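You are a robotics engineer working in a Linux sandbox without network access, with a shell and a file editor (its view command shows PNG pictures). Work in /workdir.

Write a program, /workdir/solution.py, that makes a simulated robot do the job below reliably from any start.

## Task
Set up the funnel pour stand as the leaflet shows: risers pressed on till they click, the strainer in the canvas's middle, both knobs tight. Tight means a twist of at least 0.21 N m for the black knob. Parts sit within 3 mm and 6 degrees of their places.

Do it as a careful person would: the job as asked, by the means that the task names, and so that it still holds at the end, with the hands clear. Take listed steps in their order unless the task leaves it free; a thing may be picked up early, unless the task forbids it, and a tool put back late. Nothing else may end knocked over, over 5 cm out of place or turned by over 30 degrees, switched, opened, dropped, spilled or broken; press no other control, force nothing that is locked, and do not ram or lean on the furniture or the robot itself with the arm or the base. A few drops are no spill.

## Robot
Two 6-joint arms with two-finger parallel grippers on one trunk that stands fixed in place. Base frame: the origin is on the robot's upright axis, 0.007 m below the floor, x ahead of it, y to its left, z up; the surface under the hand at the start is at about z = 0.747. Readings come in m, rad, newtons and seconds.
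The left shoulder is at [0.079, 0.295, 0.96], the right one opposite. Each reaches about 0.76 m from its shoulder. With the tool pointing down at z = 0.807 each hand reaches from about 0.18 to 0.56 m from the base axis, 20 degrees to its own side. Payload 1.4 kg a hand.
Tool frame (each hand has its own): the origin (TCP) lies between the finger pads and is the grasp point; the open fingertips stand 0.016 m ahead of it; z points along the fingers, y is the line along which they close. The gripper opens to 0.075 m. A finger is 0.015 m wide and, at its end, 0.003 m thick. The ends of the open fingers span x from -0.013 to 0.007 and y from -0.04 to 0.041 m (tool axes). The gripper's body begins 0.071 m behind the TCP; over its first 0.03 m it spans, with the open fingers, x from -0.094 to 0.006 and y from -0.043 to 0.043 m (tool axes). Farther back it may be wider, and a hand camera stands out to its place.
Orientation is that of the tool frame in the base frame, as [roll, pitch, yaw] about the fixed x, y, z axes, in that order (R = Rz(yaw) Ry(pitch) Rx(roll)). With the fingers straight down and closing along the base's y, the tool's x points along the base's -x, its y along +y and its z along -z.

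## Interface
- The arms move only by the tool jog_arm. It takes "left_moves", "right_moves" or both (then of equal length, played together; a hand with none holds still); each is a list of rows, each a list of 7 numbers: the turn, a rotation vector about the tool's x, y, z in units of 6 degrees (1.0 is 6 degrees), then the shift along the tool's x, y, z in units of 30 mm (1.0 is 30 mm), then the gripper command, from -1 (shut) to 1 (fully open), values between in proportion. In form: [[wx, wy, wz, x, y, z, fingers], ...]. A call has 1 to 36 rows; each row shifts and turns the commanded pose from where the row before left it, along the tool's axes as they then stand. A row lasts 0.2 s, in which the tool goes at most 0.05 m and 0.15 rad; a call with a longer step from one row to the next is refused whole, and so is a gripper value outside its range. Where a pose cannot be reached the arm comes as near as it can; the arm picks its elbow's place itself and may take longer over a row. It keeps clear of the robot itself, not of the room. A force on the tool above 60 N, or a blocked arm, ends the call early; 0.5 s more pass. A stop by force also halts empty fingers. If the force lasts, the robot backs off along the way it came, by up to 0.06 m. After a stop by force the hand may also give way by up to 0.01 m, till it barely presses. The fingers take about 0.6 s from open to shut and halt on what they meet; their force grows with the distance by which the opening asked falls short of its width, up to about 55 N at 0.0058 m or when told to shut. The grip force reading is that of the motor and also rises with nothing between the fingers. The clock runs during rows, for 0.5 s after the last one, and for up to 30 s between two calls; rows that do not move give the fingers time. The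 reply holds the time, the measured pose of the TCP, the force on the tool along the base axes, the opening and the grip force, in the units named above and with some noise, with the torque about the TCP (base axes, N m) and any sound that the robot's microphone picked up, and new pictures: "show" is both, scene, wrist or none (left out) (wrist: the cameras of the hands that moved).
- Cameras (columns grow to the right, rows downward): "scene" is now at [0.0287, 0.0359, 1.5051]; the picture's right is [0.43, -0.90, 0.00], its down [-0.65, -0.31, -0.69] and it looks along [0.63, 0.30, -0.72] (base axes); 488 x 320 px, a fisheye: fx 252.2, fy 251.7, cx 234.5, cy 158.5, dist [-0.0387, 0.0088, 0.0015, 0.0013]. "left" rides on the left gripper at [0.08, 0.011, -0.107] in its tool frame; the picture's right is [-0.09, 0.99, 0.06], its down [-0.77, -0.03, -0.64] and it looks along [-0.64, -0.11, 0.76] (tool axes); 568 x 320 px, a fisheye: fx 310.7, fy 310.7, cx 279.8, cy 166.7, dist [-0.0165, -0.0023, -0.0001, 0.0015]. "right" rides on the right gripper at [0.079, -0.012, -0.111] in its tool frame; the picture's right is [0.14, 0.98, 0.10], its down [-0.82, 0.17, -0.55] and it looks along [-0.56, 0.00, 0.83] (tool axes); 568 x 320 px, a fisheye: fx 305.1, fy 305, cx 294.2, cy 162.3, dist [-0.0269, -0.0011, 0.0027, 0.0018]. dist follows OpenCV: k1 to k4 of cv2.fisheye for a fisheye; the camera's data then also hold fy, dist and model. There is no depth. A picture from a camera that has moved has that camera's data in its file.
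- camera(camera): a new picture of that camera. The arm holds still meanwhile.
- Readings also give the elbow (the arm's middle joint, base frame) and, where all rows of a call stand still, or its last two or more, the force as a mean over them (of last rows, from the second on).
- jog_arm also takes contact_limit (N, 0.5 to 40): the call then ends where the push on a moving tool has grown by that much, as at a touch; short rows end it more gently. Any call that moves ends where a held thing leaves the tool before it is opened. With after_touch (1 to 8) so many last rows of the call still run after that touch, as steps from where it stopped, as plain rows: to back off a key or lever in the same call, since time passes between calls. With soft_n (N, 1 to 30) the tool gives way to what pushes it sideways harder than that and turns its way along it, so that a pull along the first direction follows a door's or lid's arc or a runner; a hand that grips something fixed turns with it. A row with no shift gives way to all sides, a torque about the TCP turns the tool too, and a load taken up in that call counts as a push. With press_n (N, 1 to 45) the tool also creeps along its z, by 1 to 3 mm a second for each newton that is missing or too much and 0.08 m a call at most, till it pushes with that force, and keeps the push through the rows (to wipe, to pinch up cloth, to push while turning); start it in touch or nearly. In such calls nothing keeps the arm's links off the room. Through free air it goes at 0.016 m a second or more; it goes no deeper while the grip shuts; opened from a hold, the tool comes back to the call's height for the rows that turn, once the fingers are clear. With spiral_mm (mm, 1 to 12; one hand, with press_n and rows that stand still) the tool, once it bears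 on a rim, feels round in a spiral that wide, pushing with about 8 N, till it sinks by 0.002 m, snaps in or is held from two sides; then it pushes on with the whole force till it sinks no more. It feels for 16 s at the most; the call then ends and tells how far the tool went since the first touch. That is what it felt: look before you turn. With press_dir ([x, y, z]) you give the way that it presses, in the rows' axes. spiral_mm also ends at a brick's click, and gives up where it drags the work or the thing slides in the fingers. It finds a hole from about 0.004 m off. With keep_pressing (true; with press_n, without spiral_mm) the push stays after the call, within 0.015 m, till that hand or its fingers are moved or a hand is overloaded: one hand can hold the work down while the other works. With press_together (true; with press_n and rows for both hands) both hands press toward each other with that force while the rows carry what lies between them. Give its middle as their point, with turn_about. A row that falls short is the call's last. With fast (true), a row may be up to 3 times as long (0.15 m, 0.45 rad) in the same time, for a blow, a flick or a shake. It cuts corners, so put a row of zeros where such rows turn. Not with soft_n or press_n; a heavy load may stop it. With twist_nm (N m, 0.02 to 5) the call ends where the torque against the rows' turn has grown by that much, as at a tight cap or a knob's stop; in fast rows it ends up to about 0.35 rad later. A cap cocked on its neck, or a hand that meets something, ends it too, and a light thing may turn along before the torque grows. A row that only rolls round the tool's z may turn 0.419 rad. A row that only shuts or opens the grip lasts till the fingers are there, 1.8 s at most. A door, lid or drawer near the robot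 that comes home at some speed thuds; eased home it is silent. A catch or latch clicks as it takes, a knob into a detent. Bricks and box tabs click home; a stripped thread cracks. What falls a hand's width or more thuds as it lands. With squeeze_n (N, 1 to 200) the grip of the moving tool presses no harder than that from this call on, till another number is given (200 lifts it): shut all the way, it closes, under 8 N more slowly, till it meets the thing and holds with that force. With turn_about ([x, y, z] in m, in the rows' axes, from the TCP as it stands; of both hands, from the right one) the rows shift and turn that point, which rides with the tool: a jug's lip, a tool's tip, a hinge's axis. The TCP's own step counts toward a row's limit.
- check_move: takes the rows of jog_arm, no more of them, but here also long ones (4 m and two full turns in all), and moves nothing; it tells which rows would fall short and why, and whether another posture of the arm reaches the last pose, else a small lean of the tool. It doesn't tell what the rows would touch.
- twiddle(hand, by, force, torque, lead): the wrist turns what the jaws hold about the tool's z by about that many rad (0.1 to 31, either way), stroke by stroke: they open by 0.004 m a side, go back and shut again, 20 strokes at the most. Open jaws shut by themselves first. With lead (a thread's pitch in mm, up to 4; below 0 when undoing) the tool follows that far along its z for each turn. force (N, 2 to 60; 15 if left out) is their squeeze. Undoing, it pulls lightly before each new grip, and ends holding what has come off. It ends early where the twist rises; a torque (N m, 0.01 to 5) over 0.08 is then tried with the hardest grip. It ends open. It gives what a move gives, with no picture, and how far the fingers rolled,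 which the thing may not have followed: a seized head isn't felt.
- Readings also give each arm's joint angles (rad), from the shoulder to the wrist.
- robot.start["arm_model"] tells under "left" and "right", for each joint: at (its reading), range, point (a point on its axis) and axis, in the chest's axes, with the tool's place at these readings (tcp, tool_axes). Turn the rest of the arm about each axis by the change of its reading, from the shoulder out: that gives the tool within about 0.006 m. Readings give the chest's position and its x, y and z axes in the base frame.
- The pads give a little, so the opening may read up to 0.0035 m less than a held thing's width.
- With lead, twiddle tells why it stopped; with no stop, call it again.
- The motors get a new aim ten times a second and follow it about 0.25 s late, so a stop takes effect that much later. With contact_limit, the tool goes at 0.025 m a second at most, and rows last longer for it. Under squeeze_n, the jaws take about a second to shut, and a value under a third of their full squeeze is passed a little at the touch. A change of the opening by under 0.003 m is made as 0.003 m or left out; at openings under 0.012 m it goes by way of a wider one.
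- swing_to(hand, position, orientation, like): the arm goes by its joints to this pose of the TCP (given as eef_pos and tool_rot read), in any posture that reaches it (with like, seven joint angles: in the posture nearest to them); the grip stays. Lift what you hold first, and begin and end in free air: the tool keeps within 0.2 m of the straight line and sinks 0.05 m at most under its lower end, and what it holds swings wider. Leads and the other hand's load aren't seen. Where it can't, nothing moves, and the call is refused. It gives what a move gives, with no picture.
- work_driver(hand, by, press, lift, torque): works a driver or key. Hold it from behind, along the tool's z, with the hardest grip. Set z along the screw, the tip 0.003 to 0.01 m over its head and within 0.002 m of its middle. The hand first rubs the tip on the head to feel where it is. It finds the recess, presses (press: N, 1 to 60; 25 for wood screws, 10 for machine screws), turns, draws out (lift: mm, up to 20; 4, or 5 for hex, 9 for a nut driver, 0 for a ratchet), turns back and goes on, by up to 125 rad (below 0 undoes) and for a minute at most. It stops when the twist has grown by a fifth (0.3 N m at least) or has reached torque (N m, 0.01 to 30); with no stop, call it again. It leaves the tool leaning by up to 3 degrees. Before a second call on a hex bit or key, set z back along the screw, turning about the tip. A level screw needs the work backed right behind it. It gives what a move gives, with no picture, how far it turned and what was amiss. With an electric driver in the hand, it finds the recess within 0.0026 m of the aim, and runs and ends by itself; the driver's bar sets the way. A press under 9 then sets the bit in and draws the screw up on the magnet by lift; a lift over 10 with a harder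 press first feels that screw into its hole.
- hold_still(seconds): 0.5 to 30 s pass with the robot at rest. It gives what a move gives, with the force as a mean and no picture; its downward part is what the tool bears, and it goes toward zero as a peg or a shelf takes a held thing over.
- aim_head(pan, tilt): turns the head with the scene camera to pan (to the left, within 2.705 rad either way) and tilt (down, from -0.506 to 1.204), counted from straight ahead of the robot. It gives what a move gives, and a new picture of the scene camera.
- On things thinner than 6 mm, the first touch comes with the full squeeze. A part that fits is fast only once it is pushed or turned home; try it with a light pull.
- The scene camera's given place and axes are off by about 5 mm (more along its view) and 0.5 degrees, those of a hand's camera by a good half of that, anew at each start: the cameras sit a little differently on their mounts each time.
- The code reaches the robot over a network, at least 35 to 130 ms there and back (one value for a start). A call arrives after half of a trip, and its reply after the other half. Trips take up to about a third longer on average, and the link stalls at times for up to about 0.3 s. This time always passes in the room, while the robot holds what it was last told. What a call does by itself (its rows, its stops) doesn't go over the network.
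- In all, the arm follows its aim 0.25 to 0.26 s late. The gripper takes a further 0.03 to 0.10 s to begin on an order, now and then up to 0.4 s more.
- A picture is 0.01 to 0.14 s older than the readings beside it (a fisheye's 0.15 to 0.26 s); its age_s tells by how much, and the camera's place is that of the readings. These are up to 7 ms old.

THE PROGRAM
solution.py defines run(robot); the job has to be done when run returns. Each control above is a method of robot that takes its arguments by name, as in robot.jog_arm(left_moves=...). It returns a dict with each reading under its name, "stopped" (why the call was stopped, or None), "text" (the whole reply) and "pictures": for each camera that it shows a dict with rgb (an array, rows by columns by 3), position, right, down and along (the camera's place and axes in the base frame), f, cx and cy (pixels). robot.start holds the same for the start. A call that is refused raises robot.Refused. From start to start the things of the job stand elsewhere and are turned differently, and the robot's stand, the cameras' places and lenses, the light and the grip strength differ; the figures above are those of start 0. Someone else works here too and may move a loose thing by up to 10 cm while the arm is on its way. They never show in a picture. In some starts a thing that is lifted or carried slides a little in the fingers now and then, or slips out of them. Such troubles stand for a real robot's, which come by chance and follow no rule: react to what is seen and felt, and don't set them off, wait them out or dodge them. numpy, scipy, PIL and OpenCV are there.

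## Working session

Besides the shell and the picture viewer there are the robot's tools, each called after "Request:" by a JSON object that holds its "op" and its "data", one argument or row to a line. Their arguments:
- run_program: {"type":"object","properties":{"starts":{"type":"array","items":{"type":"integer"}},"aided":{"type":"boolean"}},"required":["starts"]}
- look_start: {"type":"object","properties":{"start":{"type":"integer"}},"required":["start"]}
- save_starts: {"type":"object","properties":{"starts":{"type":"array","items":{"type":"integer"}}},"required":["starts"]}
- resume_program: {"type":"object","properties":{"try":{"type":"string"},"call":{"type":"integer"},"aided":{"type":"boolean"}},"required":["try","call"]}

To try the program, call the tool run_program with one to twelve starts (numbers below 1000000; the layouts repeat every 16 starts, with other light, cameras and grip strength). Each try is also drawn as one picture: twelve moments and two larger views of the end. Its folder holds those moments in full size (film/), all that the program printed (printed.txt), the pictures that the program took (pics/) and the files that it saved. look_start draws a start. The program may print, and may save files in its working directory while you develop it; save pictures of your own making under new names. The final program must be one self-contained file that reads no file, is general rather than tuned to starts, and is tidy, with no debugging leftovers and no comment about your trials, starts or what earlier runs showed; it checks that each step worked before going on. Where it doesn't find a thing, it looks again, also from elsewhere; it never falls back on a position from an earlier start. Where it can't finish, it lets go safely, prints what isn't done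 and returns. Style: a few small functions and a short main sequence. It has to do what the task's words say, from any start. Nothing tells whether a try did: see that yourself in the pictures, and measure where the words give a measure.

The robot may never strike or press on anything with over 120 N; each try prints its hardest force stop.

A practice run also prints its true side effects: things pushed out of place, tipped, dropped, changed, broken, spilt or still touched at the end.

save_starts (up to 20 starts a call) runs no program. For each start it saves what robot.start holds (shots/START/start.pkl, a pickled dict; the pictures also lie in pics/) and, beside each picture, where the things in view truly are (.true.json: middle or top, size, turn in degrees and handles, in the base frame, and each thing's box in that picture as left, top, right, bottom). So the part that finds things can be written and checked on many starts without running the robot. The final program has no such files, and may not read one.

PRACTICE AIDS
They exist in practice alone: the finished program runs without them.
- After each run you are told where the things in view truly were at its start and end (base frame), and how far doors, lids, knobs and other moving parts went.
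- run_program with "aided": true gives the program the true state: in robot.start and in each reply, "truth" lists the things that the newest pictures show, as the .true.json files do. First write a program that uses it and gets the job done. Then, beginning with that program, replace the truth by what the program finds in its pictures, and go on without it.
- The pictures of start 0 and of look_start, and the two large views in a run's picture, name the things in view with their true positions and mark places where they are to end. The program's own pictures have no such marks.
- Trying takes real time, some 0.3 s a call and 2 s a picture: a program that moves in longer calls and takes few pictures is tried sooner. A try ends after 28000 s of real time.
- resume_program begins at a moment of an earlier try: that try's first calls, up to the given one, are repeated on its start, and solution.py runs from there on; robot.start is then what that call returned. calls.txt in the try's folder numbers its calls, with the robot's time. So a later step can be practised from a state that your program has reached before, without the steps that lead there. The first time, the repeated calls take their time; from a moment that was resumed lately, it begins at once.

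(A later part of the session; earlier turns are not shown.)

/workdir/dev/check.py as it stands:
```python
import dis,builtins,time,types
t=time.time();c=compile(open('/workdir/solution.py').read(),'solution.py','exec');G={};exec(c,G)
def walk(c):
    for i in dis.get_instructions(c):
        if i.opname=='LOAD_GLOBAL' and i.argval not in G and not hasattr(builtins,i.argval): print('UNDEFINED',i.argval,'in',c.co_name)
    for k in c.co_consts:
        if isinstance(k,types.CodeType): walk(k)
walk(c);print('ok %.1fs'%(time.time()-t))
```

```bash
cd /workdir && cat src/e_bench.py src/f_plan.py
```

```text
# ---------------------------------------------------------------- the bench

FOUND, SURE = 0.32, 0.45  # the lowest scores that count as a sighting, and as a sure one
FLOORS = {PAN: PAN_FLOOR * MM, CANVAS: 17 * MM}


class Thing:
    def __init__(self, name, kind, colour):
        self.name, self.kind, self.colour = name, kind, colour
        self.pose, self.seen, self.placed, self.perched = None, False, False, False

    @property
    def centre(self):
        return apply(self.pose, self.kind.shape.centre)


class Bench:
    """The table, what is on it and the two arms that work there."""

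    def __init__(self, robot):
        self.robot, self.table, self.top, self.head_error = robot, 0.74, None, np.eye(4)
        self.things = [Thing(*entry) for entry in KIT]
        self.pan, = self.named("drip pan")
        self.arms = [Arm(robot, name, self) for name in ("right", "left")]

    @property
    def holder(self):
        return next((arm for arm in self.arms if arm.held), None)

    def named(self, name):
        return [thing for thing in self.things if thing.name == name]

    def obstacles(self, *ignored):
        return [(t.kind.body, t.pose) for t in self.things if t not in ignored and t.pose is not None]

    def cover(self, *ignored):
        return self.obstacles(*ignored, *self.named("support"))

    def distance(self, points, reach, ignore=None):
        """How far points lie from the nearest thing, up to reach."""
        room = np.full(points.shape[:-1], reach)
        x, y, z = np.ascontiguousarray(np.moveaxis(points, -1, 0))
        for shape, pose in [(TRUNK, UPRIGHT), *self.obstacles(ignore)]:
            centre, half = apply(pose, shape.centre), abs(pose[:3, :3]) @ shape.half
            near = (abs(x - centre[0]) - half[0] < room) & (abs(y - centre[1]) - half[1] < room) & (z - centre[2] - half[2] < room)
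            room[near] = np.minimum(room[near], shape.distance(apply(inv(pose), points[near])))
        return room

    def move(self, thing, pose):
        """Notes a thing's new pose; the pan and what is placed on it go together."""
        if thing.placed:
            step = pose @ inv(thing.pose)
            for other in self.things:
                other.pose = step @ other.pose if other.placed else other.pose
        thing.pose = pose

    def level(self, point):
        """The height of what lies under a point: the table, the pan's floor or the canvas on its risers."""
        floors = [t.pose[2, 3] + FLOORS[t.kind] for t in self.things if t.placed and t.kind in FLOORS
                  and (abs(apply(inv(t.pose), point)[:2]) < t.kind.shape.half[:2]).all()]
        return max(floors, default=self.table)

    def search(self, view, thing, middle, span):
        view.others = self.cover(thing)
        level = self.table if max(span) > 0.15 else self.level(middle)
        score, pose = search(view, thing, np.r_[middle[:2], level], span)
        if pose is not None:
            pose = stud_first(view, thing, pose)
            pose[2, 3] += max(level - thing.kind.shape.bottom(pose), 0)
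        return score, pose

    def use(self, arm):
        """Gets every other arm out of the way."""
        for other in self.arms:
            if other is not arm and abs(other.q - other.parked).max() > 0.2:
                other.travel(other.parked)
        return arm

    def look_down(self, y):
        """The head's picture of the table around a line straight ahead, y to the left."""
        view = View(self.robot.aim_head(pan=1.8 * y, tilt=1.0)["pictures"]["scene"])
        view.pose, view.blockers = self.head_error @ view.pose, [(TRUNK, shift(-0.012 * X))]
        for arm in self.arms:
            view.blockers += hand_blockers(arm.tool, arm.width) + list(zip(LINKS, arm.frames(arm.q)))
        return view

    def look_at(self, point, distance, choice=0):
        """A hand's picture of a point; each choice looks from another side."""
        options = [(cost + 2 * (abs(arm.q - arm.parked).max() < 0.2), arm, q)
                   for arm in self.arms for q, cost in zip(*arm.outlooks(point, distance))]
        if not options:
            raise Trouble("no hand can look there")
        for _ in range(choice + 1):
            _, arm, q = min(options, key=lambda option: option[0])
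            options = [option for option in options if option[1] is not arm or norm(option[2] - q) > 1.0] or options
        arm.opening = arm.opening if arm.held else OPEN
        self.use(arm).travel(q)
        return arm.look()


def survey(bench, things):
    """Finds things with the head's camera."""
    bench.use(None)
    views = {y: bench.look_down(y) for y in (0.25, -0.25)}
    for thing in things:
        x, depth = (0.78, 0.15) if thing.kind is LEAFLET else (0.49, 0.32)
        found = [(*bench.search(view, thing, (x, y), (depth, 0.32)), view) for y, view in views.items()]
        score, pose, view = max(found, key=lambda entry: entry[0])
        if thing is bench.pan:
            stripe = np.linspace((-0.05, -0.093, 0.018), (0.05, -0.093, 0.018), 9)
            pose = max(pose, pose @ spin(Z, np.pi), key=lambda p: tint(view.sample(view.rgb, view.project(apply(p, stripe))))[:, 0].mean())
        bench.move(thing, pose)
        log("survey", thing.name, score, thing.centre, thing.pose[:3, 2])
    return views


def review(bench, view, thing):
    """Brings the poses of a thing's loose neighbours up to date."""
    for other in bench.things:
        if other.colour and other.pose is not None and not other.placed and other is not thing:
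            if other.kind.body.distance(apply(inv(other.pose), thing.centre[None]))[0] < 0.1 + thing.kind.shape.radius / 2:
                if other.kind is LEAFLET:
                    view.others = bench.cover(other)
                    pose, score = track(view, LEAFLET.shape, other.pose, RESTING[:5] + [0.02], 20, (0.015, 0.015, 0, 0, 0, 0))
                elif view.shows(other.centre[None]).all():
                    score, pose = bench.search(view, other, other.centre, [0.06 if other.kind is FUNNEL else 0.025] * 2)
                else:
                    continue
                log("  review", other.name, score, pose is not None and (apply(pose, other.kind.shape.centre) - other.centre) * 1000)
                if score > FOUND + 0.05:
                    other.pose, other.seen = pose, True


def hunt(bench, thing):
    """Looks the table over with the hands' cameras, and takes what is most like the thing."""
    last = bench.pan.centre if thing.pose is None else thing.centre
    spots = [bench.pan.centre + (x, y, 0) for x in (-0.17, 0.07) for y in (-0.42, -0.22, 0, 0.28)]
    best = 0.0
    for spot in sorted(spots, key=lambda spot: norm(spot - last)):
        score, pose = bench.search(bench.look_at(spot, 0.32), thing, spot, (0.17, 0.17))
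        log("hunt", thing.name, spot, score, pose is not None and pose[:3, 3])
        if score > best:
            best, thing.pose = max((best, thing.pose), (score - 0.05 * (norm(pose[:3, 3] - last) > 0.15), pose), key=lambda found: found[0])
        if best > SURE:
            break


def locate(bench, thing, rounds=3):
    """Finds a loose thing from close by; where it is gone, looks for it all over. Tells whether it is found."""
    for attempt in range(rounds):
        if attempt or thing.pose is None:
            hunt(bench, thing)
        for choice in range(3):
            before = thing.centre
            view = bench.look_at(before, 0.2 + 0.6 * thing.kind.shape.radius, choice)
            review(bench, view, thing)
            score, pose = bench.search(view, thing, before, (0.025, 0.025))
            if score < SURE:
                score, pose = max((score, pose), bench.search(view, thing, before, (0.12, 0.12)), key=lambda found: found[0])
            log("locate", thing.name, score, pose is not None and ((apply(pose, thing.kind.shape.centre) - before) * 1000, pose[:3, 2]))
            if score > FOUND:
                thing.pose = pose
                if norm(thing.centre - before) < 0.035 and (score > SURE - 0.03 * choice or attempt):
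                    return True
            elif choice:
                break
    thing.pose = None
    return False


def sight_pan(bench, view):
    guess, slack = bench.pan.pose, [0.02] * 3 + [0.1] * 3
    rough = max((fit([view], PAN.shape, move @ guess, slack, widths=(8, 5, 2.5, 1.3))
                 for move in slide(view, PAN.shape, guess, 44, 3)), key=lambda found: found[1])
    return fit([view], PAN_DETAIL, rough[0], slack, widths=(3, 2, 1.3))


def calibrate(bench):
    """Finds each arm's joint errors, its camera's seat and the pan's pose from pictures of the pan."""
    first, sightings = bench.pan.pose, []
    spread = np.r_[0.008, 0.008, 0.008, 0.01, np.tile([0.015, 0.015, 0.012, 0.05, 0.03, 0.06, 0.007, 0.007, 0.007], 2)]

    def misfit(x):
        values = x * spread
        bench.pan.pose = nudged(first, np.r_[values[:3], 0, 0, values[3]])
        bench.arms[0].error, bench.arms[1].error = values[4:13], values[13:]
        return np.concatenate([x] + [weight @ gap(arm.frames(q)[2] @ arm.mount @ seen, bench.pan.pose) for arm, q, seen, weight in sightings])

    x = np.zeros(len(spread))
    for arm in bench.arms:
        choices, cost = bench.use(arm).outlooks(bench.pan.centre, 0.29)
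        apart, views = np.full(len(choices), 2.0), []
        while len(views) < 8 and sum(s[0] is arm for s in sightings) < 5:
            goal = choices[np.argmax(apart - 0.3 * cost)]
            apart = np.minimum(apart, norm(choices - goal, axis=1))
            arm.travel(goal)
            view = arm.look()
            pose, score, info = sight_pan(bench, view)
            if score > 0.45:
                noise = 4 * inv(info + np.eye(6)) + np.diag([0.8 * MM] * 3 + [0.3 * DEG] * 3) ** 2
                sightings.append((arm, arm.q, inv(view.pose) @ pose, np.linalg.cholesky(inv(noise)).T))
            log("sight", arm.name, score, gap(pose, bench.pan.pose) * 1000)
            view.pose, view.blockers = arm.given_mount, []
            views.append(view)
            seat = fit(views, finger_outline(OPEN), np.eye(4), [0.003] * 3 + [0.004] * 3, widths=(12, 8, 5, 2.5, 1.3))[0]
            arm.mount = inv(seat) @ arm.given_mount
            x = least_squares(misfit, x).x
            misfit(x)
            bench.table = bench.pan.pose[2, 3]
        if sum(s[0] is arm for s in sightings) < 3:
            return False
    log("calibrated", x, misfit(x)[len(x):].std(), bench.pan.pose[:3, 3])
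    return True


def take_stock(bench):
    """Finds everything, and ties arms and cameras to the pan, which has to lie still meanwhile."""
    for _ in range(4):
        for thing in bench.things:
            thing.pose = None
        survey(bench, bench.things)
        seen = bench.pan.pose
        if calibrate(bench):
            known = bench.pan.pose
            survey(bench, [bench.pan])
            if norm(gap(seen, bench.pan.pose)[:2]) < 0.012:
                break
    else:
        raise Trouble("the hands' cameras don't find the drip pan")
    bench.head_error = shift(gap(seen, known)[:3])
    for thing in bench.things:
        thing.pose = bench.head_error @ thing.pose
        thing.pose[2, 3] = bench.table + min(thing.kind.rests, key=lambda rest: abs(rest[2, 2] - thing.pose[2, 2]))[2, 3]
    bench.pan.pose, bench.pan.seen, bench.pan.placed = known, True, True
    for thing in bench.things:
        if not thing.seen and thing.kind.grips is not None:
            locate(bench, thing, 2)
    for name, kind in ("canvas", REST), ("bridge", TRESTLE):
        part, = bench.named(name)
        if part.pose is None:
            raise Trouble("the %s isn't to be found" % name)
        bench.things.append(Thing("support", kind, None))
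        bench.things[-1].pose = part.pose @ inv(part.kind.rests[0])
    sides = ConvexHull([t.centre[:2] for t in bench.things if t.pose is not None]).equations
    spots = np.mgrid[0.2:0.7:0.02, -0.6:0.6:0.02, 1:2].reshape(3, -1).T
    spots = spots[(spots @ sides.T).max(axis=1) < 0] * [1, 1, bench.table]
    bench.top = spots[BRIDGE.shape.distance(apply(inv(part.pose), spots)) > 0.045, :2]


# ---------------------------------------------------------------- choosing how to hold and pass a part

BACK, LIFT = 0.04, 0.04
PASS_COST = 6.0


def handholds(arm, thing, poses, turns, grips, upright=2.0):
    """For each pose of a thing and each grip: the lowest cost over the thing's turns, and that tool pose."""
    tools = poses[:, None, None] @ turns[:, None] @ grips
    cost = upright * (1 + tools[..., 2, 2]) + 8 * tools[..., 2, 1] ** 2 + 40 * (1 - turns[:, None, 2, 2])
    cost[(tools[..., 2, 2] > 0.01) | (tools[..., 2, :] @ [-0.04, 0, -0.08, 1] < arm.bench.table + 0.03)] = np.inf
    opening = np.broadcast_to(np.minimum(thing.kind.width(grips) + thing.kind.spare, OPEN), cost.shape)
    for moved in tools, tools @ shift(-BACK * Z), shift(LIFT * Z) @ tools:
        fine = np.isfinite(cost)
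        cost[fine] += arm.effort(moved[fine], opening[fine], thing) * (1 if moved is tools else 0.4)
    best = cost.argmin(axis=1)
    return cost.min(axis=1), np.take_along_axis(tools, best[:, None, :, None, None], axis=1)[:, 0]


def blindness(grips):
    """A cost for grips with which the hand's camera doesn't see the part's foot."""
    x, _, z = (inv(grips)[:, :3, 3] - [0.08, 0, -0.11]).T
    beyond = np.maximum(abs(np.arctan2(-x, z) - 35 * DEG) - 15 * DEG, 0)
    return np.where(beyond < 9 * DEG, 50 * beyond ** 2, np.inf)


def awkwardness(bench, thing):
    if thing.pose is None:
        return np.inf
    return min(handholds(arm, thing, thing.pose[None], thing.kind.spins, thing.kind.grips)[0].min() for arm in bench.arms)


def free_spots(bench, thing):
    """Resting poses for a thing on clear parts of the table, well apart."""
    spots = np.insert(bench.top, 2, bench.table + 0.01, axis=1)
    room = bench.distance(spots, thing.kind.shape.radius + 0.05, thing) - thing.kind.shape.radius
    worth = np.where(room > 0.012, room - 0.1 * abs(spots[:, 0] - 0.4) - 0.03 * abs(spots[:, 1]), -np.inf)
    chosen = []
    while len(chosen) < 12 and np.isfinite(worth.max()):
        chosen.append(spots[worth.argmax()] - 0.01 * Z)
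        worth[norm(spots - chosen[-1], axis=1) < 0.07] = -np.inf
    ways = [spin(Z, yaw * DEG) @ rest for rest in thing.kind.steady for yaw in range(0, 30 if rest is UPRIGHT else 360, 30)]
    return np.array([shift(spot) @ way for spot in chosen for way in ways])


def plan(bench, thing, goal):
    """The first leg of the easiest way to the goal: arm, grip, the tool's pose for it, the thing's next pose and whether that is the goal."""
    def both(poses, turns, **options):
        return [np.stack(x, axis=1) for x in zip(*(handholds(arm, thing, poses, turns, grips, **options) for arm in bench.arms))]

    kind, holder = thing.kind, bench.holder
    grips = np.array([*kind.grips, inv(holder.hold)]) if holder else kind.grips
    (take,), (grasps,) = both(thing.pose[None], kind.spins)
    if holder:
        take[:], take[bench.arms.index(holder), -1] = np.inf, 0
    put, tools = both(goal[None], kind.spins, upright=60.0 if kind is RISER else 2.0)
    put += blindness(grips)
    spots = free_spots(bench, thing)
    if (take + put).min() > take.min() + put.min() + PASS_COST and len(spots):
        retake, (drop, drop_tools) = both(spots, kind.spins)[0], both(spots, kind.drops)
        retake[..., len(kind.grips):] = np.inf
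        tools = np.concatenate([tools, drop_tools])
        for _ in range(3):
            onward = (retake + put.min(axis=0)).min(axis=(1, 2), keepdims=True)
            put = np.concatenate([put[:1], drop + onward + PASS_COST])
    spot, arm, grip = np.unravel_index((take + put).argmin(), put.shape)
    log("plan", thing.name, "take", take.min(axis=1), "put", put[0].min(axis=1), "total", (take + put).min(), "spot", spot, "arm", arm, "grip", grip,
        take[arm, grip], grasps[arm, grip][:3, 2], tools[spot, arm, grip][:3, 2], tools[spot, arm, grip][:3, 3])
    if not np.isfinite((take + put).min()):
        raise Trouble("no hand can bring the %s to its place" % thing.name)
    return bench.arms[arm], grips[grip], grasps[arm, grip], tools[spot, arm, grip] @ inv(grips[grip]), spot == 0
```

```bash
cd /workdir && cat src/g_hands.py src/h_steps.py
```

```text
# ---------------------------------------------------------------- taking, carrying and letting go

STANDING = [0.01, 0.01, 0.01, 0.015, 0.015, 0.03]  # how far the stand may differ from where it was last seen


def refit(arm, thing, reach):
    view = arm.look()
    view.others = arm.bench.cover(thing)
    pose, score = track(view, thing.kind.shape, thing.pose, RESTING, reach)
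    log("refit", thing.name, score, gap(thing.pose, pose) * 1000)
    if score < FOUND:
        raise Trouble("the %s isn't where it was seen" % thing.name)
    thing.pose = stud_first(view, thing, pose)
    if thing.pose is not pose:
        raise Trouble("the post lies the other way round")
    return view


def feel_table(arm, thing, approach, view):
    """Touches the table beside a thing, and moves the thing's pose along the line of sight onto that level."""
    shape = thing.kind.shape
    arm.touch(thing.pose @ approach, 0.02)
    rise = finger_outline(arm.opening).bottom(arm.tool) - shape.bottom(thing.pose)
    log("table", rise * 1000, (finger_outline(arm.opening).bottom(arm.tool) - arm.bench.table) * 1000)
    arm.move(shift(0.008 * Z) @ arm.tool)
    sight = view.pose[:3, 3] - thing.centre
    thing.pose = fit([view], shape, shift(rise * sight / sight[2]) @ thing.pose, np.multiply(RESTING, [1, 1, 0.1, 0.5, 0.5, 1]))[0]


def pick(arm, thing, grip, grasp):
    """Closes in on a thing by sight, grips it and lifts it."""
    kind, bottom = thing.kind, thing.kind.shape.bottom(thing.pose)
    thing.pose, thing.perched = nearest(thing.pose @ kind.turns, grasp @ inv(grip)), False
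    approach, arm.opening = inv(thing.pose) @ grasp, min(kind.width(grip) + kind.spare, OPEN)
    arm.bench.use(arm).travel(arm.joints(grasp @ shift(-BACK * Z)))
    for reach, steps in (40, (0.034, 0.028)), (12, (0.018, 0.01)):
        view = refit(arm, thing, reach)
        for back in steps:
            arm.move(thing.pose @ approach @ shift(-back * Z))
    if finger_outline(arm.opening).bottom(grasp) < bottom + 7 * MM and bottom < arm.bench.table + 0.01:
        feel_table(arm, thing, approach, view)
    for back in (3 * MM, 0):
        arm.move(thing.pose @ approach @ shift(-back * Z))
    miss = gap(UPRIGHT, inv(arm.tool) @ thing.pose @ approach)
    log("at grasp", miss * 1000)
    arm.grip(0, kind.squeeze)
    log("gripped", kind.width(grip), arm.width)
    if abs(arm.width - kind.width(grip)) > 0.007:
        raise Trouble("the fingers missed the %s" % thing.name)
    arm.held, arm.hold = thing, nudged(UPRIGHT, miss * [1, 0, 1, 0, 1, 0]) @ inv(grip)
    arm.move(shift(LIFT * Z) @ thing.pose @ approach)


def let_go(arm):
    """Takes the load off the arm, opens a little and draws back."""
    arm.push(arm.q, 0 * Z)
    thing, arm.held = arm.held, None
    thing.pose = arm.tool @ arm.hold
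    arm.grip(arm.width + thing.kind.spare)
    arm.move(arm.tool @ shift(-BACK * Z))


def set_down(arm, pose):
    arm.travel(arm.joints(shift(LIFT * Z) @ pose @ inv(arm.hold)))
    arm.look()
    arm.move(shift(0.012 * Z) @ pose @ inv(arm.hold))
    arm.touch(pose @ inv(arm.hold), 0.02)
    let_go(arm)


def sight_stand(bench, view, wide=False):
    """Finds the pan, with all that is placed on it, anew in a picture."""
    parts = [t for t in bench.things if t.placed]
    view.others = bench.cover(*parts)
    shape = joined([(t.kind.detail, inv(bench.pan.pose) @ t.pose) for t in parts])
    pose, score = track(view, shape, bench.pan.pose, STANDING, 10, (0.014 * wide, 0.014 * wide, 0, 0, 0, 0))
    log("anchor", score, gap(bench.pan.pose, pose) * 1000)
    if score < FOUND + 0.05:
        raise Trouble("the stand isn't where it was seen")
    bench.move(bench.pan, pose)


def sight_canvas(arm):
    """The hand's camera sees a held canvas only edge on, so the head tells how it sits, by comparing it with the pan."""
    bench, canvas = arm.bench, arm.held
    view, canvas.pose = bench.look_down(canvas.centre[1]), arm.tool @ arm.hold
    view.others = bench.cover(bench.pan)
    seen, first = track(view, PAN.shape, bench.pan.pose, [0.02, 0.02, 0.002, 0.003, 0.003, 0.03], 8)
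    view.pose, view.others = inv(arm.tool) @ bench.pan.pose @ inv(seen) @ view.pose, []
    view.blockers = [(shape, inv(arm.tool) @ pose) for shape, pose in view.blockers]
    hold, score = track(view, CANVAS.shape, arm.hold, [0.01, 0.0002, 0.01, 0.002, 0.1, 0.002], 8)
    log("head", first, gap(bench.pan.pose, seen) * 1000, score, gap(arm.hold, hold) * 1000)
    LOG[-1].update(pose=arm.tool @ view.pose, tool=arm.tool, width=arm.width, things=[(t.name, t.pose) for t in bench.things], tag=None); LOG[-1]['k']['camera'] = 'scene'
    arm.hold, canvas.pose = hold, arm.tool @ hold


def line_up(arm, seat, height):
    """Brings the held part to a height over its seat on the stand, steering by sight."""
    pan = arm.bench.pan
    arm.travel(arm.joints(shift((height + 0.02) * Z) @ pan.pose @ seat @ inv(arm.hold)))
    for attempt in range(5):
        sight_stand(arm.bench, arm.look(), attempt == 0)
        if arm.held.kind is CANVAS:
            sight_canvas(arm)
        miss = gap(pan.pose @ seat, arm.held.pose)
        log("line", miss * 1000, rel(arm.held))
        if attempt and norm(miss[:2]) < 0.003 + attempt * MM and miss[2] < height + 0.008:
            return
        above = height + min(norm(miss[:2]), 0.02) * (norm(miss[:2]) > 0.008)
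        for extra in (4 * MM, 0):
            arm.move(shift((above + extra) * Z) @ pan.pose @ seat @ inv(arm.hold))
    raise Trouble("the %s doesn't get over its place" % arm.held.name)


def check_seat(bench, thing, seat):
    """Looks whether a part that was just let go sits in its place."""
    seat = nearest(seat @ thing.kind.turns, inv(bench.pan.pose) @ thing.pose)
    thing.pose = bench.pan.pose @ seat
    view = bench.look_at(thing.centre, 0.2 + 0.6 * thing.kind.shape.radius)
    sight_stand(bench, view, True)
    view.others, place = bench.cover(thing), bench.pan.pose @ seat
    exact = fit([view], thing.kind.shape, place, [0.3 * MM] * 3 + [0.002] * 2 + [0.2 if thing.kind is KNOB else 0.002], widths=(2, 1.3))
    pose, score = track(view, thing.kind.shape, place, [0.01, 0.01, 0.002, 0.02, 0.02, 0.1], 20)
    log("check", thing.name, exact[1], gap(place, exact[0])[:3] * 1000, score, gap(place, pose) * 1000, rel(thing))


# ---------------------------------------------------------------- the leaflet's steps

def bring(bench, thing, seat):
    """Gets a thing into a hand that can take it to its seat. Returns that arm and the seat, turned to suit it."""
    for _ in range(6):
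        if not bench.holder:
            if not (thing.perched or locate(bench, thing)):
                raise Trouble("the %s isn't to be found" % thing.name)
            arm, grip, grasp, _, _ = plan(bench, thing, bench.pan.pose @ seat)
            pick(arm, thing, grip, grasp)
        bench.holder.look()
        arm, _, _, pose, last = plan(bench, thing, bench.pan.pose @ seat)
        if last:
            return arm, inv(bench.pan.pose) @ pose
        set_down(arm, pose)
    raise Trouble("no good hold on the %s" % thing.name)


TAPS = MM * np.vstack([np.zeros((3, 3)), ring(1.2, 0, sides=5), ring(2.2, 0, sides=7)])


def feel_in(arm, seat, depth):
    """Lowers the held part onto its seat; as long as it stays up on a rim, lifts it and tries again close by."""
    pose, bias = arm.bench.pan.pose @ seat, np.zeros(3)
    for offset in TAPS:
        height = arm.touch(shift(offset - bias) @ pose @ inv(arm.hold), 2 * MM)
        miss = gap(pose, arm.tool @ arm.hold)[:3] - offset
        log("felt", gap(pose, arm.tool @ arm.hold) * 1000, rel(arm.held))
        if height < depth:
            return
        bias += 0.5 * miss * [1, 1, 0]
        for above in (6 * MM, 3 * MM):
            arm.move(shift(offset - bias + (height + above) * Z) @ pose @ inv(arm.hold))
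    raise Trouble("the %s doesn't go in" % arm.held.name)


def press_riser(arm, seat):
    line_up(arm, seat, 0.018)
    feel_in(arm, seat, 0.007)
    tool = arm.tool
    for force in (6, 12, 20, 28, 36, 44):
        reply = arm.push(arm.joints(tool), -force * Z)
        log("push", force, gap(tool, arm.tool) * 1000)
        if "snap" in reply["text"]:
            break
    arm.push(arm.joints(tool), 0 * Z)
    let_go(arm)


def lay_canvas(arm, seat):
    """The hand can't lie flat so low: the far side is hooked behind the risers' nubs, and the opening fingers let the near side down."""
    pan, flat, dip = arm.bench.pan, nearest(shift(CANVAS_SEAT * Z) @ CANVAS.turns, seat), spin(Y, angle(seat[:3, 2], Z))
    tilted = flat @ shift(0.06 * X) @ dip @ shift(-0.057 * X)
    line_up(arm, tilted, 0.018)
    height = arm.touch(pan.pose @ tilted @ inv(arm.hold), 0)
    log("down", height * 1000, rel(arm.held))
    arm.grip(0, 5)
    arm.move(pan.pose @ flat @ shift(-0.064, 0, 0.034) @ dip @ shift(0.065, 0, -0.0085) @ inv(arm.hold), 0.005)
    log("hooked", rel(arm.held), arm.width)
    let_go(arm)


def stand_strainer(arm, seat):
    line_up(arm, seat, 0.01)
    arm.touch(arm.bench.pan.pose @ seat @ inv(arm.hold), 3 * MM)
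    let_go(arm)


def stand_post(arm, seat):
    """Dips one corner of the leaning post into the socket, slides it into the socket's corner and rights it there."""
    pan = arm.bench.pan
    corners = sorted(box(1, 1, 0)[::2], key=lambda corner: -(arm.hold[:3, :3] @ corner)[2])
    for corner in corners:
        def foot(lean, slide, height):
            low = shift((0.01 + slide) * corner + height * Z) @ turn(lean * DEG * unit(np.cross(Z, corner)))
            return pan.pose @ seat @ low @ shift(-0.01 * corner) @ inv(arm.hold)

        line_up(arm, seat, 0.036)
        arm.move(foot(8, -0.003, 0.034))
        height = arm.touch(foot(8, -0.003, 0), -0.015)
        log("dipped", height * 1000, gap(pan.pose @ seat, arm.tool @ arm.hold) * 1000, rel(arm.held))
        for lean, slide, sink in (8, 0, 2), (8, 3, 3), (4, 3, 4), (0, 2, 6), (0, 0, 9):
            arm.move(foot(lean, slide * MM, height - sink * MM), 0.004)
            log("slid", gap(pan.pose @ seat, arm.tool @ arm.hold) * 1000, rel(arm.held))
        height = arm.touch(foot(0, 0, 0), 0)
        log("felt", gap(pan.pose @ seat, arm.tool @ arm.hold) * 1000, rel(arm.held))
        if height < 0.01:
            return let_go(arm)
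        arm.move(foot(0, 0, 0.04))
    raise Trouble("the post doesn't go in")


def lay_bridge(arm, seat):
    """The end that the camera sees goes on first; the other end is swung about it till it drops on its stud."""
    end = SPAN * MM * X * -np.sign(arm.hold[0, 0])

    def swung(rise, swing):
        return seat @ shift(end) @ spin(Z, swing / 0.25) @ spin(Y, rise / (2 * end[0])) @ shift(-end)

    line_up(arm, swung(0.014, 0), 0.024)
    feel_in(arm, swung(0.014, 0), 0.01)
    for rise, swing in (0.01, 0), (0.006, 0), (0.004, 0.004), (0.004, -0.004), (0.002, 0.007), (0.002, -0.007), (0, 0):
        arm.move(arm.bench.pan.pose @ swung(rise, swing) @ inv(arm.hold))
        log("swing", rise, swing, gap(arm.bench.pan.pose @ seat, arm.tool @ arm.hold) * 1000, rel(arm.held))
    let_go(arm)


def swing_range(arm, knob, grip):
    """How far, in steps of 7.5 degrees either way, the hand can go round the knob from a grip on it."""
    steps = np.arange(1, 25) * 7.5 * DEG
    fine = [arm.effort(knob @ spin(Z, way * steps) @ grip, 0.046, arm.held) < 3 for way in (-1, 1)]
    return [way * np.cumprod(row).sum() * 7.5 * DEG for way, row in zip((-1, 1), fine)]


def screw_knob(arm, seat):
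    knob, pan = arm.held, arm.bench.pan
    low, high = swing_range(arm, pan.pose @ seat, inv(arm.hold))
    stroke = np.clip((high - low + 0.01) // (np.pi / 4), 1, 3) * np.pi / 4
    seat = seat @ spin(Z, (high + low + stroke) / 2)
    log("range", low / DEG, high / DEG, stroke / DEG)
    line_up(arm, seat, 0.014)
    height = arm.touch(pan.pose @ seat @ inv(arm.hold), 0)
    log("on stud", height * 1000, rel(knob))
    snap(arm.bench, "knob on stud")
    for k in range(24):
        start = shift((height - 2 * MM) * Z) @ pan.pose @ seat
        way = arm.joints(start @ spin(Z, -np.linspace(0, stroke, 13)) @ inv(arm.hold))
        try:
            arm.follow(way[1:], twist_nm=0.2)
        except Trouble as why:
            log("stop", why, rel(knob), arm.reply[arm.name + "_moment"])
            break
        height = gap(pan.pose @ seat, arm.tool @ arm.hold)[2]
        log("stroke", k, gap(start @ spin(Z, -stroke), arm.tool @ arm.hold) * 1000, height * 1000, rel(knob), arm.reply[arm.name + "_moment"], arm.width, STATE['P'][:2, 3] * 1000)
        arm.grip(0.046, 8)
        arm.follow(way[-2::-1])
        arm.grip(0, 8)
    let_go(arm)


def hang_funnel(arm, seat):
    line_up(arm, seat, 0.033)
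    arm.move(shift(0.012 * Z) @ arm.bench.pan.pose @ seat @ inv(arm.hold))
    feel_in(arm, seat, 0.005)
    let_go(arm)


CANVAS_SEAT = 38.5 * MM
```

```bash
cd /workdir && cat dev/hook.py dev/e15.py dev/build.sh dev/L.sh dev/show.py dev/simbase.py dev/sim.py dev/sim1.py dev/why.py dev/par.sh dev/ed.py dev/rd.py; ls; ls tries 2>/dev/null | tail -20
```

```text
# ---- development hooks
import pickle, time, traceback
np.set_printoptions(precision=2, suppress=True, linewidth=220)
LOG, LINES, STATE, ROOM = [], [], {}, {}
def log(*a):
    LINES.append("%6.1f #%d " % (STATE.get('clock', 0), STATE.get('calls', 0)) + " ".join("%.3f" % x if isinstance(x, float) else str(x) for x in a))
class Spy:
    def __init__(s, robot): s.r = robot; s.start = robot.start; s.Refused = robot.Refused; s.see(robot.start)
    def see(s, r):
        STATE['clock'] = r.get('clock', STATE.get('clock', 0))
        if r.get('truth'):
            STATE['truth'] = r['truth']
            for t in r['truth']:
                if t['name'] == 'drip pan': STATE['P'] = true_pose(t, PAN)
    def __getattr__(s, n):
        def call(**k):
            STATE['calls'] = STATE.get('calls', 0) + 1
            if LOG and 'things' in LOG[-1]: LOG[-1]['after'] = [(t.name, t.pose) for t in STATE['bench'].things]
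            r = getattr(s.r, n)(**k); s.see(r)
            LOG.append(dict(n=n, k=k, r=r, i=STATE['calls']))
            if 'clock' in r:
                extra = [l for l in r['text'].split('\n') if not l.startswith(('clock', 'left_', 'right_', 'chest', 'head', 'left joints', 'right joints'))]
                if extra: log('   >', n, ' | '.join(extra))
            return r
        return call
_look = Arm.look
def look(self):
    v = _look(self); b = STATE['bench'] = self.bench
    LOG[-1].update(pose=v.pose, tool=self.tool, width=self.width, q=self.q, aim=self.aim, mount=self.mount, table=b.table, things=[(t.name, t.pose) for t in b.things], tag=STATE.get('tag'), held=self.held and self.held.name, hold=self.hold)
    return v
Arm.look = look
def true_pose(t, kind):
    return shift(t['centre']) @ spin(Z, (t['yaw'] + (180 if kind is POST else 0)) * DEG) @ spin(Y, t['tilt'] * DEG) @ shift(-kind.shape.centre[2] * Z)
KINDS = {'drip pan': PAN, 'primed canvas': CANVAS, 'pink strainer': STRAINER, 'square post': POST, 'oak bridge': BRIDGE, 'purple funnel': FUNNEL, 'white funnel': FUNNEL, 'teal funnel': FUNNEL, 'yellow riser': RISER, 'black knob': KNOB, 'funnel stand': STAND}
def wrap(main):
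    def run(robot):
        try: main(Spy(robot))
        except Exception: print(traceback.format_exc().split('\n')[-2][:100]); log(' / '.join(l.strip()[20:] for l in traceback.format_exc().split('\n') if 'File' in l), traceback.format_exc().split('\n')[-2])
        finally:
            log('cpu', time.process_time())
            open('log.txt', 'w').write("\n".join(LINES) + "\n"); pickle.dump(LOG, open('log.pkl', 'wb'))
    return run
PANS = [(.50,.19),(.45,-.01),(.59,.04),(.42,.065),(.54,-.02),(.45,.05),(.50,.25),(.56,-.06),(.54,-.10),(.56,.03),(.56,.045),(.40,.11),(.555,-.07),(.45,.03),(.46,.03),(.47,.08)]
YAWS = [-89,-84,88,-91,83,-83,-73,-79,-88,-74,-77,-87,-90,90,76,-97]
def layout(P):
    return int(np.argmin(norm(np.array(PANS) - P[:2, 3], axis=1) * 300 + abs(np.array(YAWS) - np.arctan2(P[1, 0], P[0, 0]) / DEG)))
def truly(thing):
    c = [true_pose(t, thing.kind) for t in STATE.get('truth', []) if thing.name in t['name']]
    return min(c, key=lambda T: norm(T[:3, 3] - thing.pose[:3, 3])) if c else None
def rel(thing):
    T = truly(thing)
    if T is None or 'P' not in STATE: return ''
    T = inv(STATE['P']) @ T
    return 'TRUE %s tilt %.0f yaw %.0f' % ((apply(T, thing.kind.shape.centre) - thing.kind.shape.centre).round(4) * 1000, angle(T[:3, 2], Z) / DEG, np.arctan2(T[1, 0], T[0, 0]) / DEG)
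def snap(bench, tag):
    S = dict(things=[(t.name, t.pose, t.placed) for t in bench.things], table=bench.table, top=bench.top, P=STATE.get('P'), off=bench.head_error,
             arms=[dict({k: getattr(a, k) for k in ('error', 'aim', 'opening', 'hold', 'mount')}, held=a.held and bench.things.index(a.held)) for a in bench.arms])
    pickle.dump(S, open('snap%d.pkl' % (STATE['calls']), 'wb')); log('SNAP', tag)
def unsnap(robot):
    _, STATE['calls'], S = min(SNAPS, key=lambda s: abs(s[0] - robot.start['clock'])); S = pickle.loads(S)
    robot.start['pictures'] = {h: robot.camera(camera=h)['pictures'][h] for h in ('left', 'right')}
    bench = Bench(robot); bench.things += [Thing('support', k, None) for k in (REST, TRESTLE)]
    for t, x in zip(bench.things, S['things']): t.pose, t.placed = x[1:]
    bench.table, bench.top, STATE['P'], bench.head_error = S['table'], S['top'], S['P'], S['off']
    for a, d in zip(bench.arms, S['arms']):
        a.__dict__.update(d); a.held = a.held and bench.things[a.held]; a.note(robot.start)
    return bench
def main(robot):
    if robot.start['clock'] > 5: bench = unsnap(robot)
    else: bench = Bench(robot); take_stock(bench); snap(bench, 'calibrated')
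    log('stock', [(t.name[:4], round(norm(apply(truly(t), t.kind.shape.centre) - t.centre) * 1000)) for t in bench.things if t.pose is not None and truly(t) is not None])
    far = lambda seats: sorted(seats, key=lambda s: -(bench.pan.pose @ s)[0, 3])
    steps = [('riser', s, press_riser) for s in far([shift(x * .042, y * .042, .0085) for x in (1, -1) for y in (1, -1)])]
    steps += [('canvas', shift(0, 0, .0385), lay_canvas), ('strainer', shift(0, 0, .0555), stand_strainer)]
    late = [('post', shift(x, 0, .0085), stand_post) for x in (.125, -.125)] + [('bridge', shift(0, 0, .1345), lay_bridge)]
    late += [('knob', shift(x, 0, .1445), screw_knob) for x in (.125, -.125)]
    late += [(c + ' funnel', shift(x, 0, .119), hang_funnel) for c, x in (('purple', -.056), ('white', 0), ('teal', .056))]
    log('layout', layout(bench.pan.pose))
    if layout(bench.pan.pose) in (0, 8, 12, 4): steps = late
    for name, seat, fasten in steps[sum(t.placed for t in bench.things) - 1:]:
        th = min([t for t in bench.named(name) if not t.placed], key=lambda t: awkwardness(bench, t))
        arm, s = bring(bench, th, seat); snap(bench, 'holding ' + name)
        fasten(arm, s); check_seat(bench, th, seat); th.placed = True; th.pose = bench.pan.pose @ seat
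        snap(bench, name)
run = wrap(main)
#!/bin/bash
# build.sh eN [023/14:368 ...]
cd /workdir; cat src/[a-y]_*.py dev/hook.py dev/$1.py > solution.py; shift
python3 - "$@" >> solution.py <<'PY'
import sys,re
S=[]
for a in sys.argv[1:]:
    run,call=a.split(':');run='runs/'+run.replace('/','_start')
    clock=float(re.search(r'([\d.]+) #%s SNAP'%call,open(run+'/log.txt').read()).group(1))
    S.append((clock,int(call),open(f'{run}/snap{call}.pkl','rb').read()))
print('SNAPS =',S)
PY
python3 dev/check.py
#!/bin/bash
# L.sh run/start pattern [tail]
grep -E "$2" /workdir/runs/${1/\//_start}/log.txt | cut -c8- | tr -s ' ' | sed 's/array//g; s/\[ /[/g' | cut -c1-${4:-190} | tail -${3:-40}
"""show.py cols scale crop run:call[,call] ...   (draws the things as believed at the next look if '+' follows)"""
exec(open('/workdir/dev/vz.py').read())
import sys
KINDS = dict([k[:2] for k in KIT])
ims=[];sc=float(sys.argv[2]);crop=int(sys.argv[3])
for a in sys.argv[4:]:
    run,calls=a.split(':');run=run.replace('/','_start');V={v.i:v for v in looks(run)}
    for c in calls.split(','):
        v=V[int(c.rstrip('-'))];items=[] if c[-1]=='-' else [(PAN_DETAIL if n=='drip pan' else KINDS[n].shape,p) for n,p in v.e.get('after',v.e['things']) if p is not None and n in KINDS]
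        ims.append(lab(draw(v,items,sc,(apply(v.e['tool'],.025*Z),crop) if crop else None),f'{run} #{c}'))
grid(ims,int(sys.argv[1]))
exec(open('/workdir/dev/data.py').read())
class Fake:
    def __init__(s,k): s.start=pickle.load(open(f'/workdir/shots/{k}/start.pkl','rb'))
SC=scenes()
def mkbench(s):
    b=Bench(Fake(s));T={(t['name'],tuple(t['centre'])):t for p,tt in SC[s] for t in tt}
    for t in T.values():
        c=[th for th in b.things if th.name in t['name'] and th.pose is None]
        if c:c[0].pose=true_pose(t,c[0].kind)
    b.table=b.pan.pose[2,3];b.pan.placed=True;D=dict(pickle.load(open(f'/workdir/dev/det{s}.pkl','rb')))
    for th in b.things:
        if th.pose is None: th.pose=shift(gap(D['drip pan'],b.pan.pose)[:3])@D[th.name];th.pose[2,3]=b.table
    for name, kind in ("canvas", REST), ("bridge", TRESTLE):
        part, = b.named(name);b.things.append(Thing("support", kind, None));b.things[-1].pose = part.pose @ inv(part.kind.rests[0])
    H=ConvexHull([t.centre[:2] for t in b.things]).equations;g=np.mgrid[.2:.7:.02,-.6:.6:.02,1:2].reshape(3,-1).T
    g=g[(g@H.T).max(1)<0]*[1,1,b.table];b.top=g[BRIDGE.shape.distance(apply(inv(part.pose),g))>.045,:2]
    return b
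def seats(b):
    far = lambda seats: sorted(seats, key=lambda s: -(b.pan.pose @ s)[0, 3])
    return [('riser', s) for s in far([shift(x * .042, y * .042, .0085) for x in (1, -1) for y in (1, -1)])]+[(n,shift(x*MM,0,z*MM)) for n,x,z in [('canvas',0,38.5),('strainer',0,55.5),('post',125,8.5),('post',-125,8.5),('bridge',0,134.5),('knob',125,144.5),('knob',-125,144.5),('purple funnel',-56,119),('white funnel',0,119),('teal funnel',56,119)]]
def log(*a):
    global LAST;LAST=a
exec(open('/workdir/dev/simbase.py').read())
for s in map(int,sys.argv[1:]):
    b=mkbench(s);o=f'{s}:';t0=time.time()
    for name,seat in seats(b):
        c=[t for t in b.named(name) if not t.placed]
        th=min(c, key=lambda t: awkwardness(b,t));kind=th.kind
        goal=b.pan.pose@seat;o+=' '+name[:2]+':'
        for k in range(6):
            try: arm,grip,grasp,nxt,last=plan(b,th,goal)
            except Trouble:
                if 'plan_shove' in globals() and not np.isfinite(LAST[3]).any():
                    try: r=plan_shove(b,th);th.pose=shift(r[-1])@th.pose;o+='S%.0f'%LAST[1];continue
                    except Trouble: pass
                o+=f'FAIL{th.centre[:2]}';break
            o+=arm.name[0].upper()+('%.0f'%LAST[7]);th.pose=nxt
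            if not last and kind is RISER and nxt[2,2]>.8: th.pose=shift(*nxt[:2,3],b.table)
            if last:o+='/%d'%(np.arccos(-LAST[16][2])/DEG+.5);break
        th.pose=goal;th.placed=True
    print(o,'%.0fs'%(time.time()-t0),flush=True)
exec(open('/workdir/dev/sim.py').read().replace("        for k in range(6):","        for k in range(6*(name==os.environ['ONLY'])):").replace("o+=' '+name[:2]+':'","o+=' '*(name==os.environ['ONLY'])"))
exec(open('/workdir/dev/simbase.py').read())
def why(b,th,pose):
    K=th.kind;o=[]
    for arm in b.arms:
        T=(pose@K.spins[:,None]@K.grips);op=np.broadcast_to(np.minimum(K.width(K.grips)+K.spare,OPEN),T.shape[:2]).ravel();T=T.reshape(-1,4,4)
        ok=np.isfinite(strain(arm.joints(T)))&(T[:,2,2]<.01);ok2=ok&np.isfinite(strain(arm.joints(T@shift(-BACK*Z))))&np.isfinite(strain(arm.joints(shift(LIFT*Z)@T)))
        if not ok.any(): continue
        r,rad=arm.room(arm.joints(T[ok]),op[ok],.03,th);k=(r/np.minimum(.002+1.2*rad,.02)).min(1).argmax();j=(r[k]/np.minimum(.002+1.2*rad,.02)).argmin();who='table/trunk'
        for t in b.things:
            if t is th: continue
            p,t.pose=t.pose,None
            if arm.room(arm.joints(T[ok][k:k+1]),op[ok][k:k+1],.03,th)[0][0,j]>r[k,j]+1e-6: who=t.name
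            t.pose=p
        o.append(f'{arm.name[0]} n={ok.sum()}/{ok2.sum()} cost {handholds(arm,th,pose[None],K.spins,K.grips)[0].min():.0f} room {r[k,j]*1e3:.0f} ball {j} {who} z{T[ok][k][:3,2]}')
    return o
if len(sys.argv)>2:
  for s in map(int,sys.argv[2:]):
    b=mkbench(s)
    for name,seat in seats(b):
        th=[t for t in b.named(name) if not t.placed][0]
        if name==sys.argv[1]: print(s,'take',why(b,th,th.pose),'put',why(b,th,b.pan.pose@seat))
        th.pose=b.pan.pose@seat;th.placed=True
#!/bin/bash
cd /workdir; export OMP_NUM_THREADS=1; f=$1; shift; echo $@ | xargs -n $(( ($# + 1) / 2 )) -P 2 python3 dev/$f.py 2>&1
import glob
def sub(old,new,count=1):
    hits=[f for f in glob.glob('/workdir/src/*.py')+['/workdir/dev/hook.py'] if old in open(f).read()]
    assert len(hits)==1 and open(hits[0]).read().count(old)==count,(old,hits)
    s=open(hits[0]).read();open(hits[0],'w').write(s.replace(old,new))
def redef(head,new):
    """replaces the def/class starting with `head`"""
    hits=[f for f in glob.glob('/workdir/src/*.py')+['/workdir/dev/hook.py'] if '\n'+head in open(f).read()];assert len(hits)==1,(head,hits)
    L=open(hits[0]).read().split('\n');i=[k for k,l in enumerate(L) if l.startswith(head)];assert len(i)==1,(head,i);i=i[0]
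    ind=len(head)-len(head.lstrip());j=i+1
    while j<len(L) and (not L[j].strip() or len(L[j])-len(L[j].lstrip())>ind): j+=1
    while not L[j-1].strip(): j-=1
    L[i:j]=new.strip('\n').split('\n') if new else [];open(hits[0],'w').write('\n'.join(L))
exec(open('/workdir/dev/vz.py').read())
import sys
np.set_printoptions(precision=1,suppress=True,linewidth=200)
L=pickle.load(open('/workdir/runs/%s/log.pkl'%sys.argv[1].replace('/','_start'),'rb'));h=sys.argv[2];a,b=map(int,sys.argv[3:5])
for e in L:
    r=e['r']
    if a<=e['i']<=b and h+'_eef_pos' in r:
        T=[(np.array(t['centre'])*1000,t['yaw'],t['tilt']) for t in r.get('truth') or [] if len(sys.argv)>5 and sys.argv[5] in t['name'] and norm(np.array(t['centre'])-r[h+'_eef_pos'])<.1]
        print(e['i'],e['n'][:5],'t%.1f'%r['clock'],np.array(r[h+'_eef_pos'])*1000,'F',np.array(r[h+'_wrist_force']),'M',r[h+'_moment'],'w',r[h+'_gripper_width'],r[h+'_gripper_force'],*T[:1])
dev
pics
runs
shots
solution.py
src
start0
```

```bash
cd /workdir && dev/build.sh e15 023/14:368 023/6:375 && wc solution.py && ls runs | tail -5
```

```text
ok 0.6s
  1411   9722 159968 solution.py
025_start4
026_start14
027_start0
027_start4
027_start8
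```

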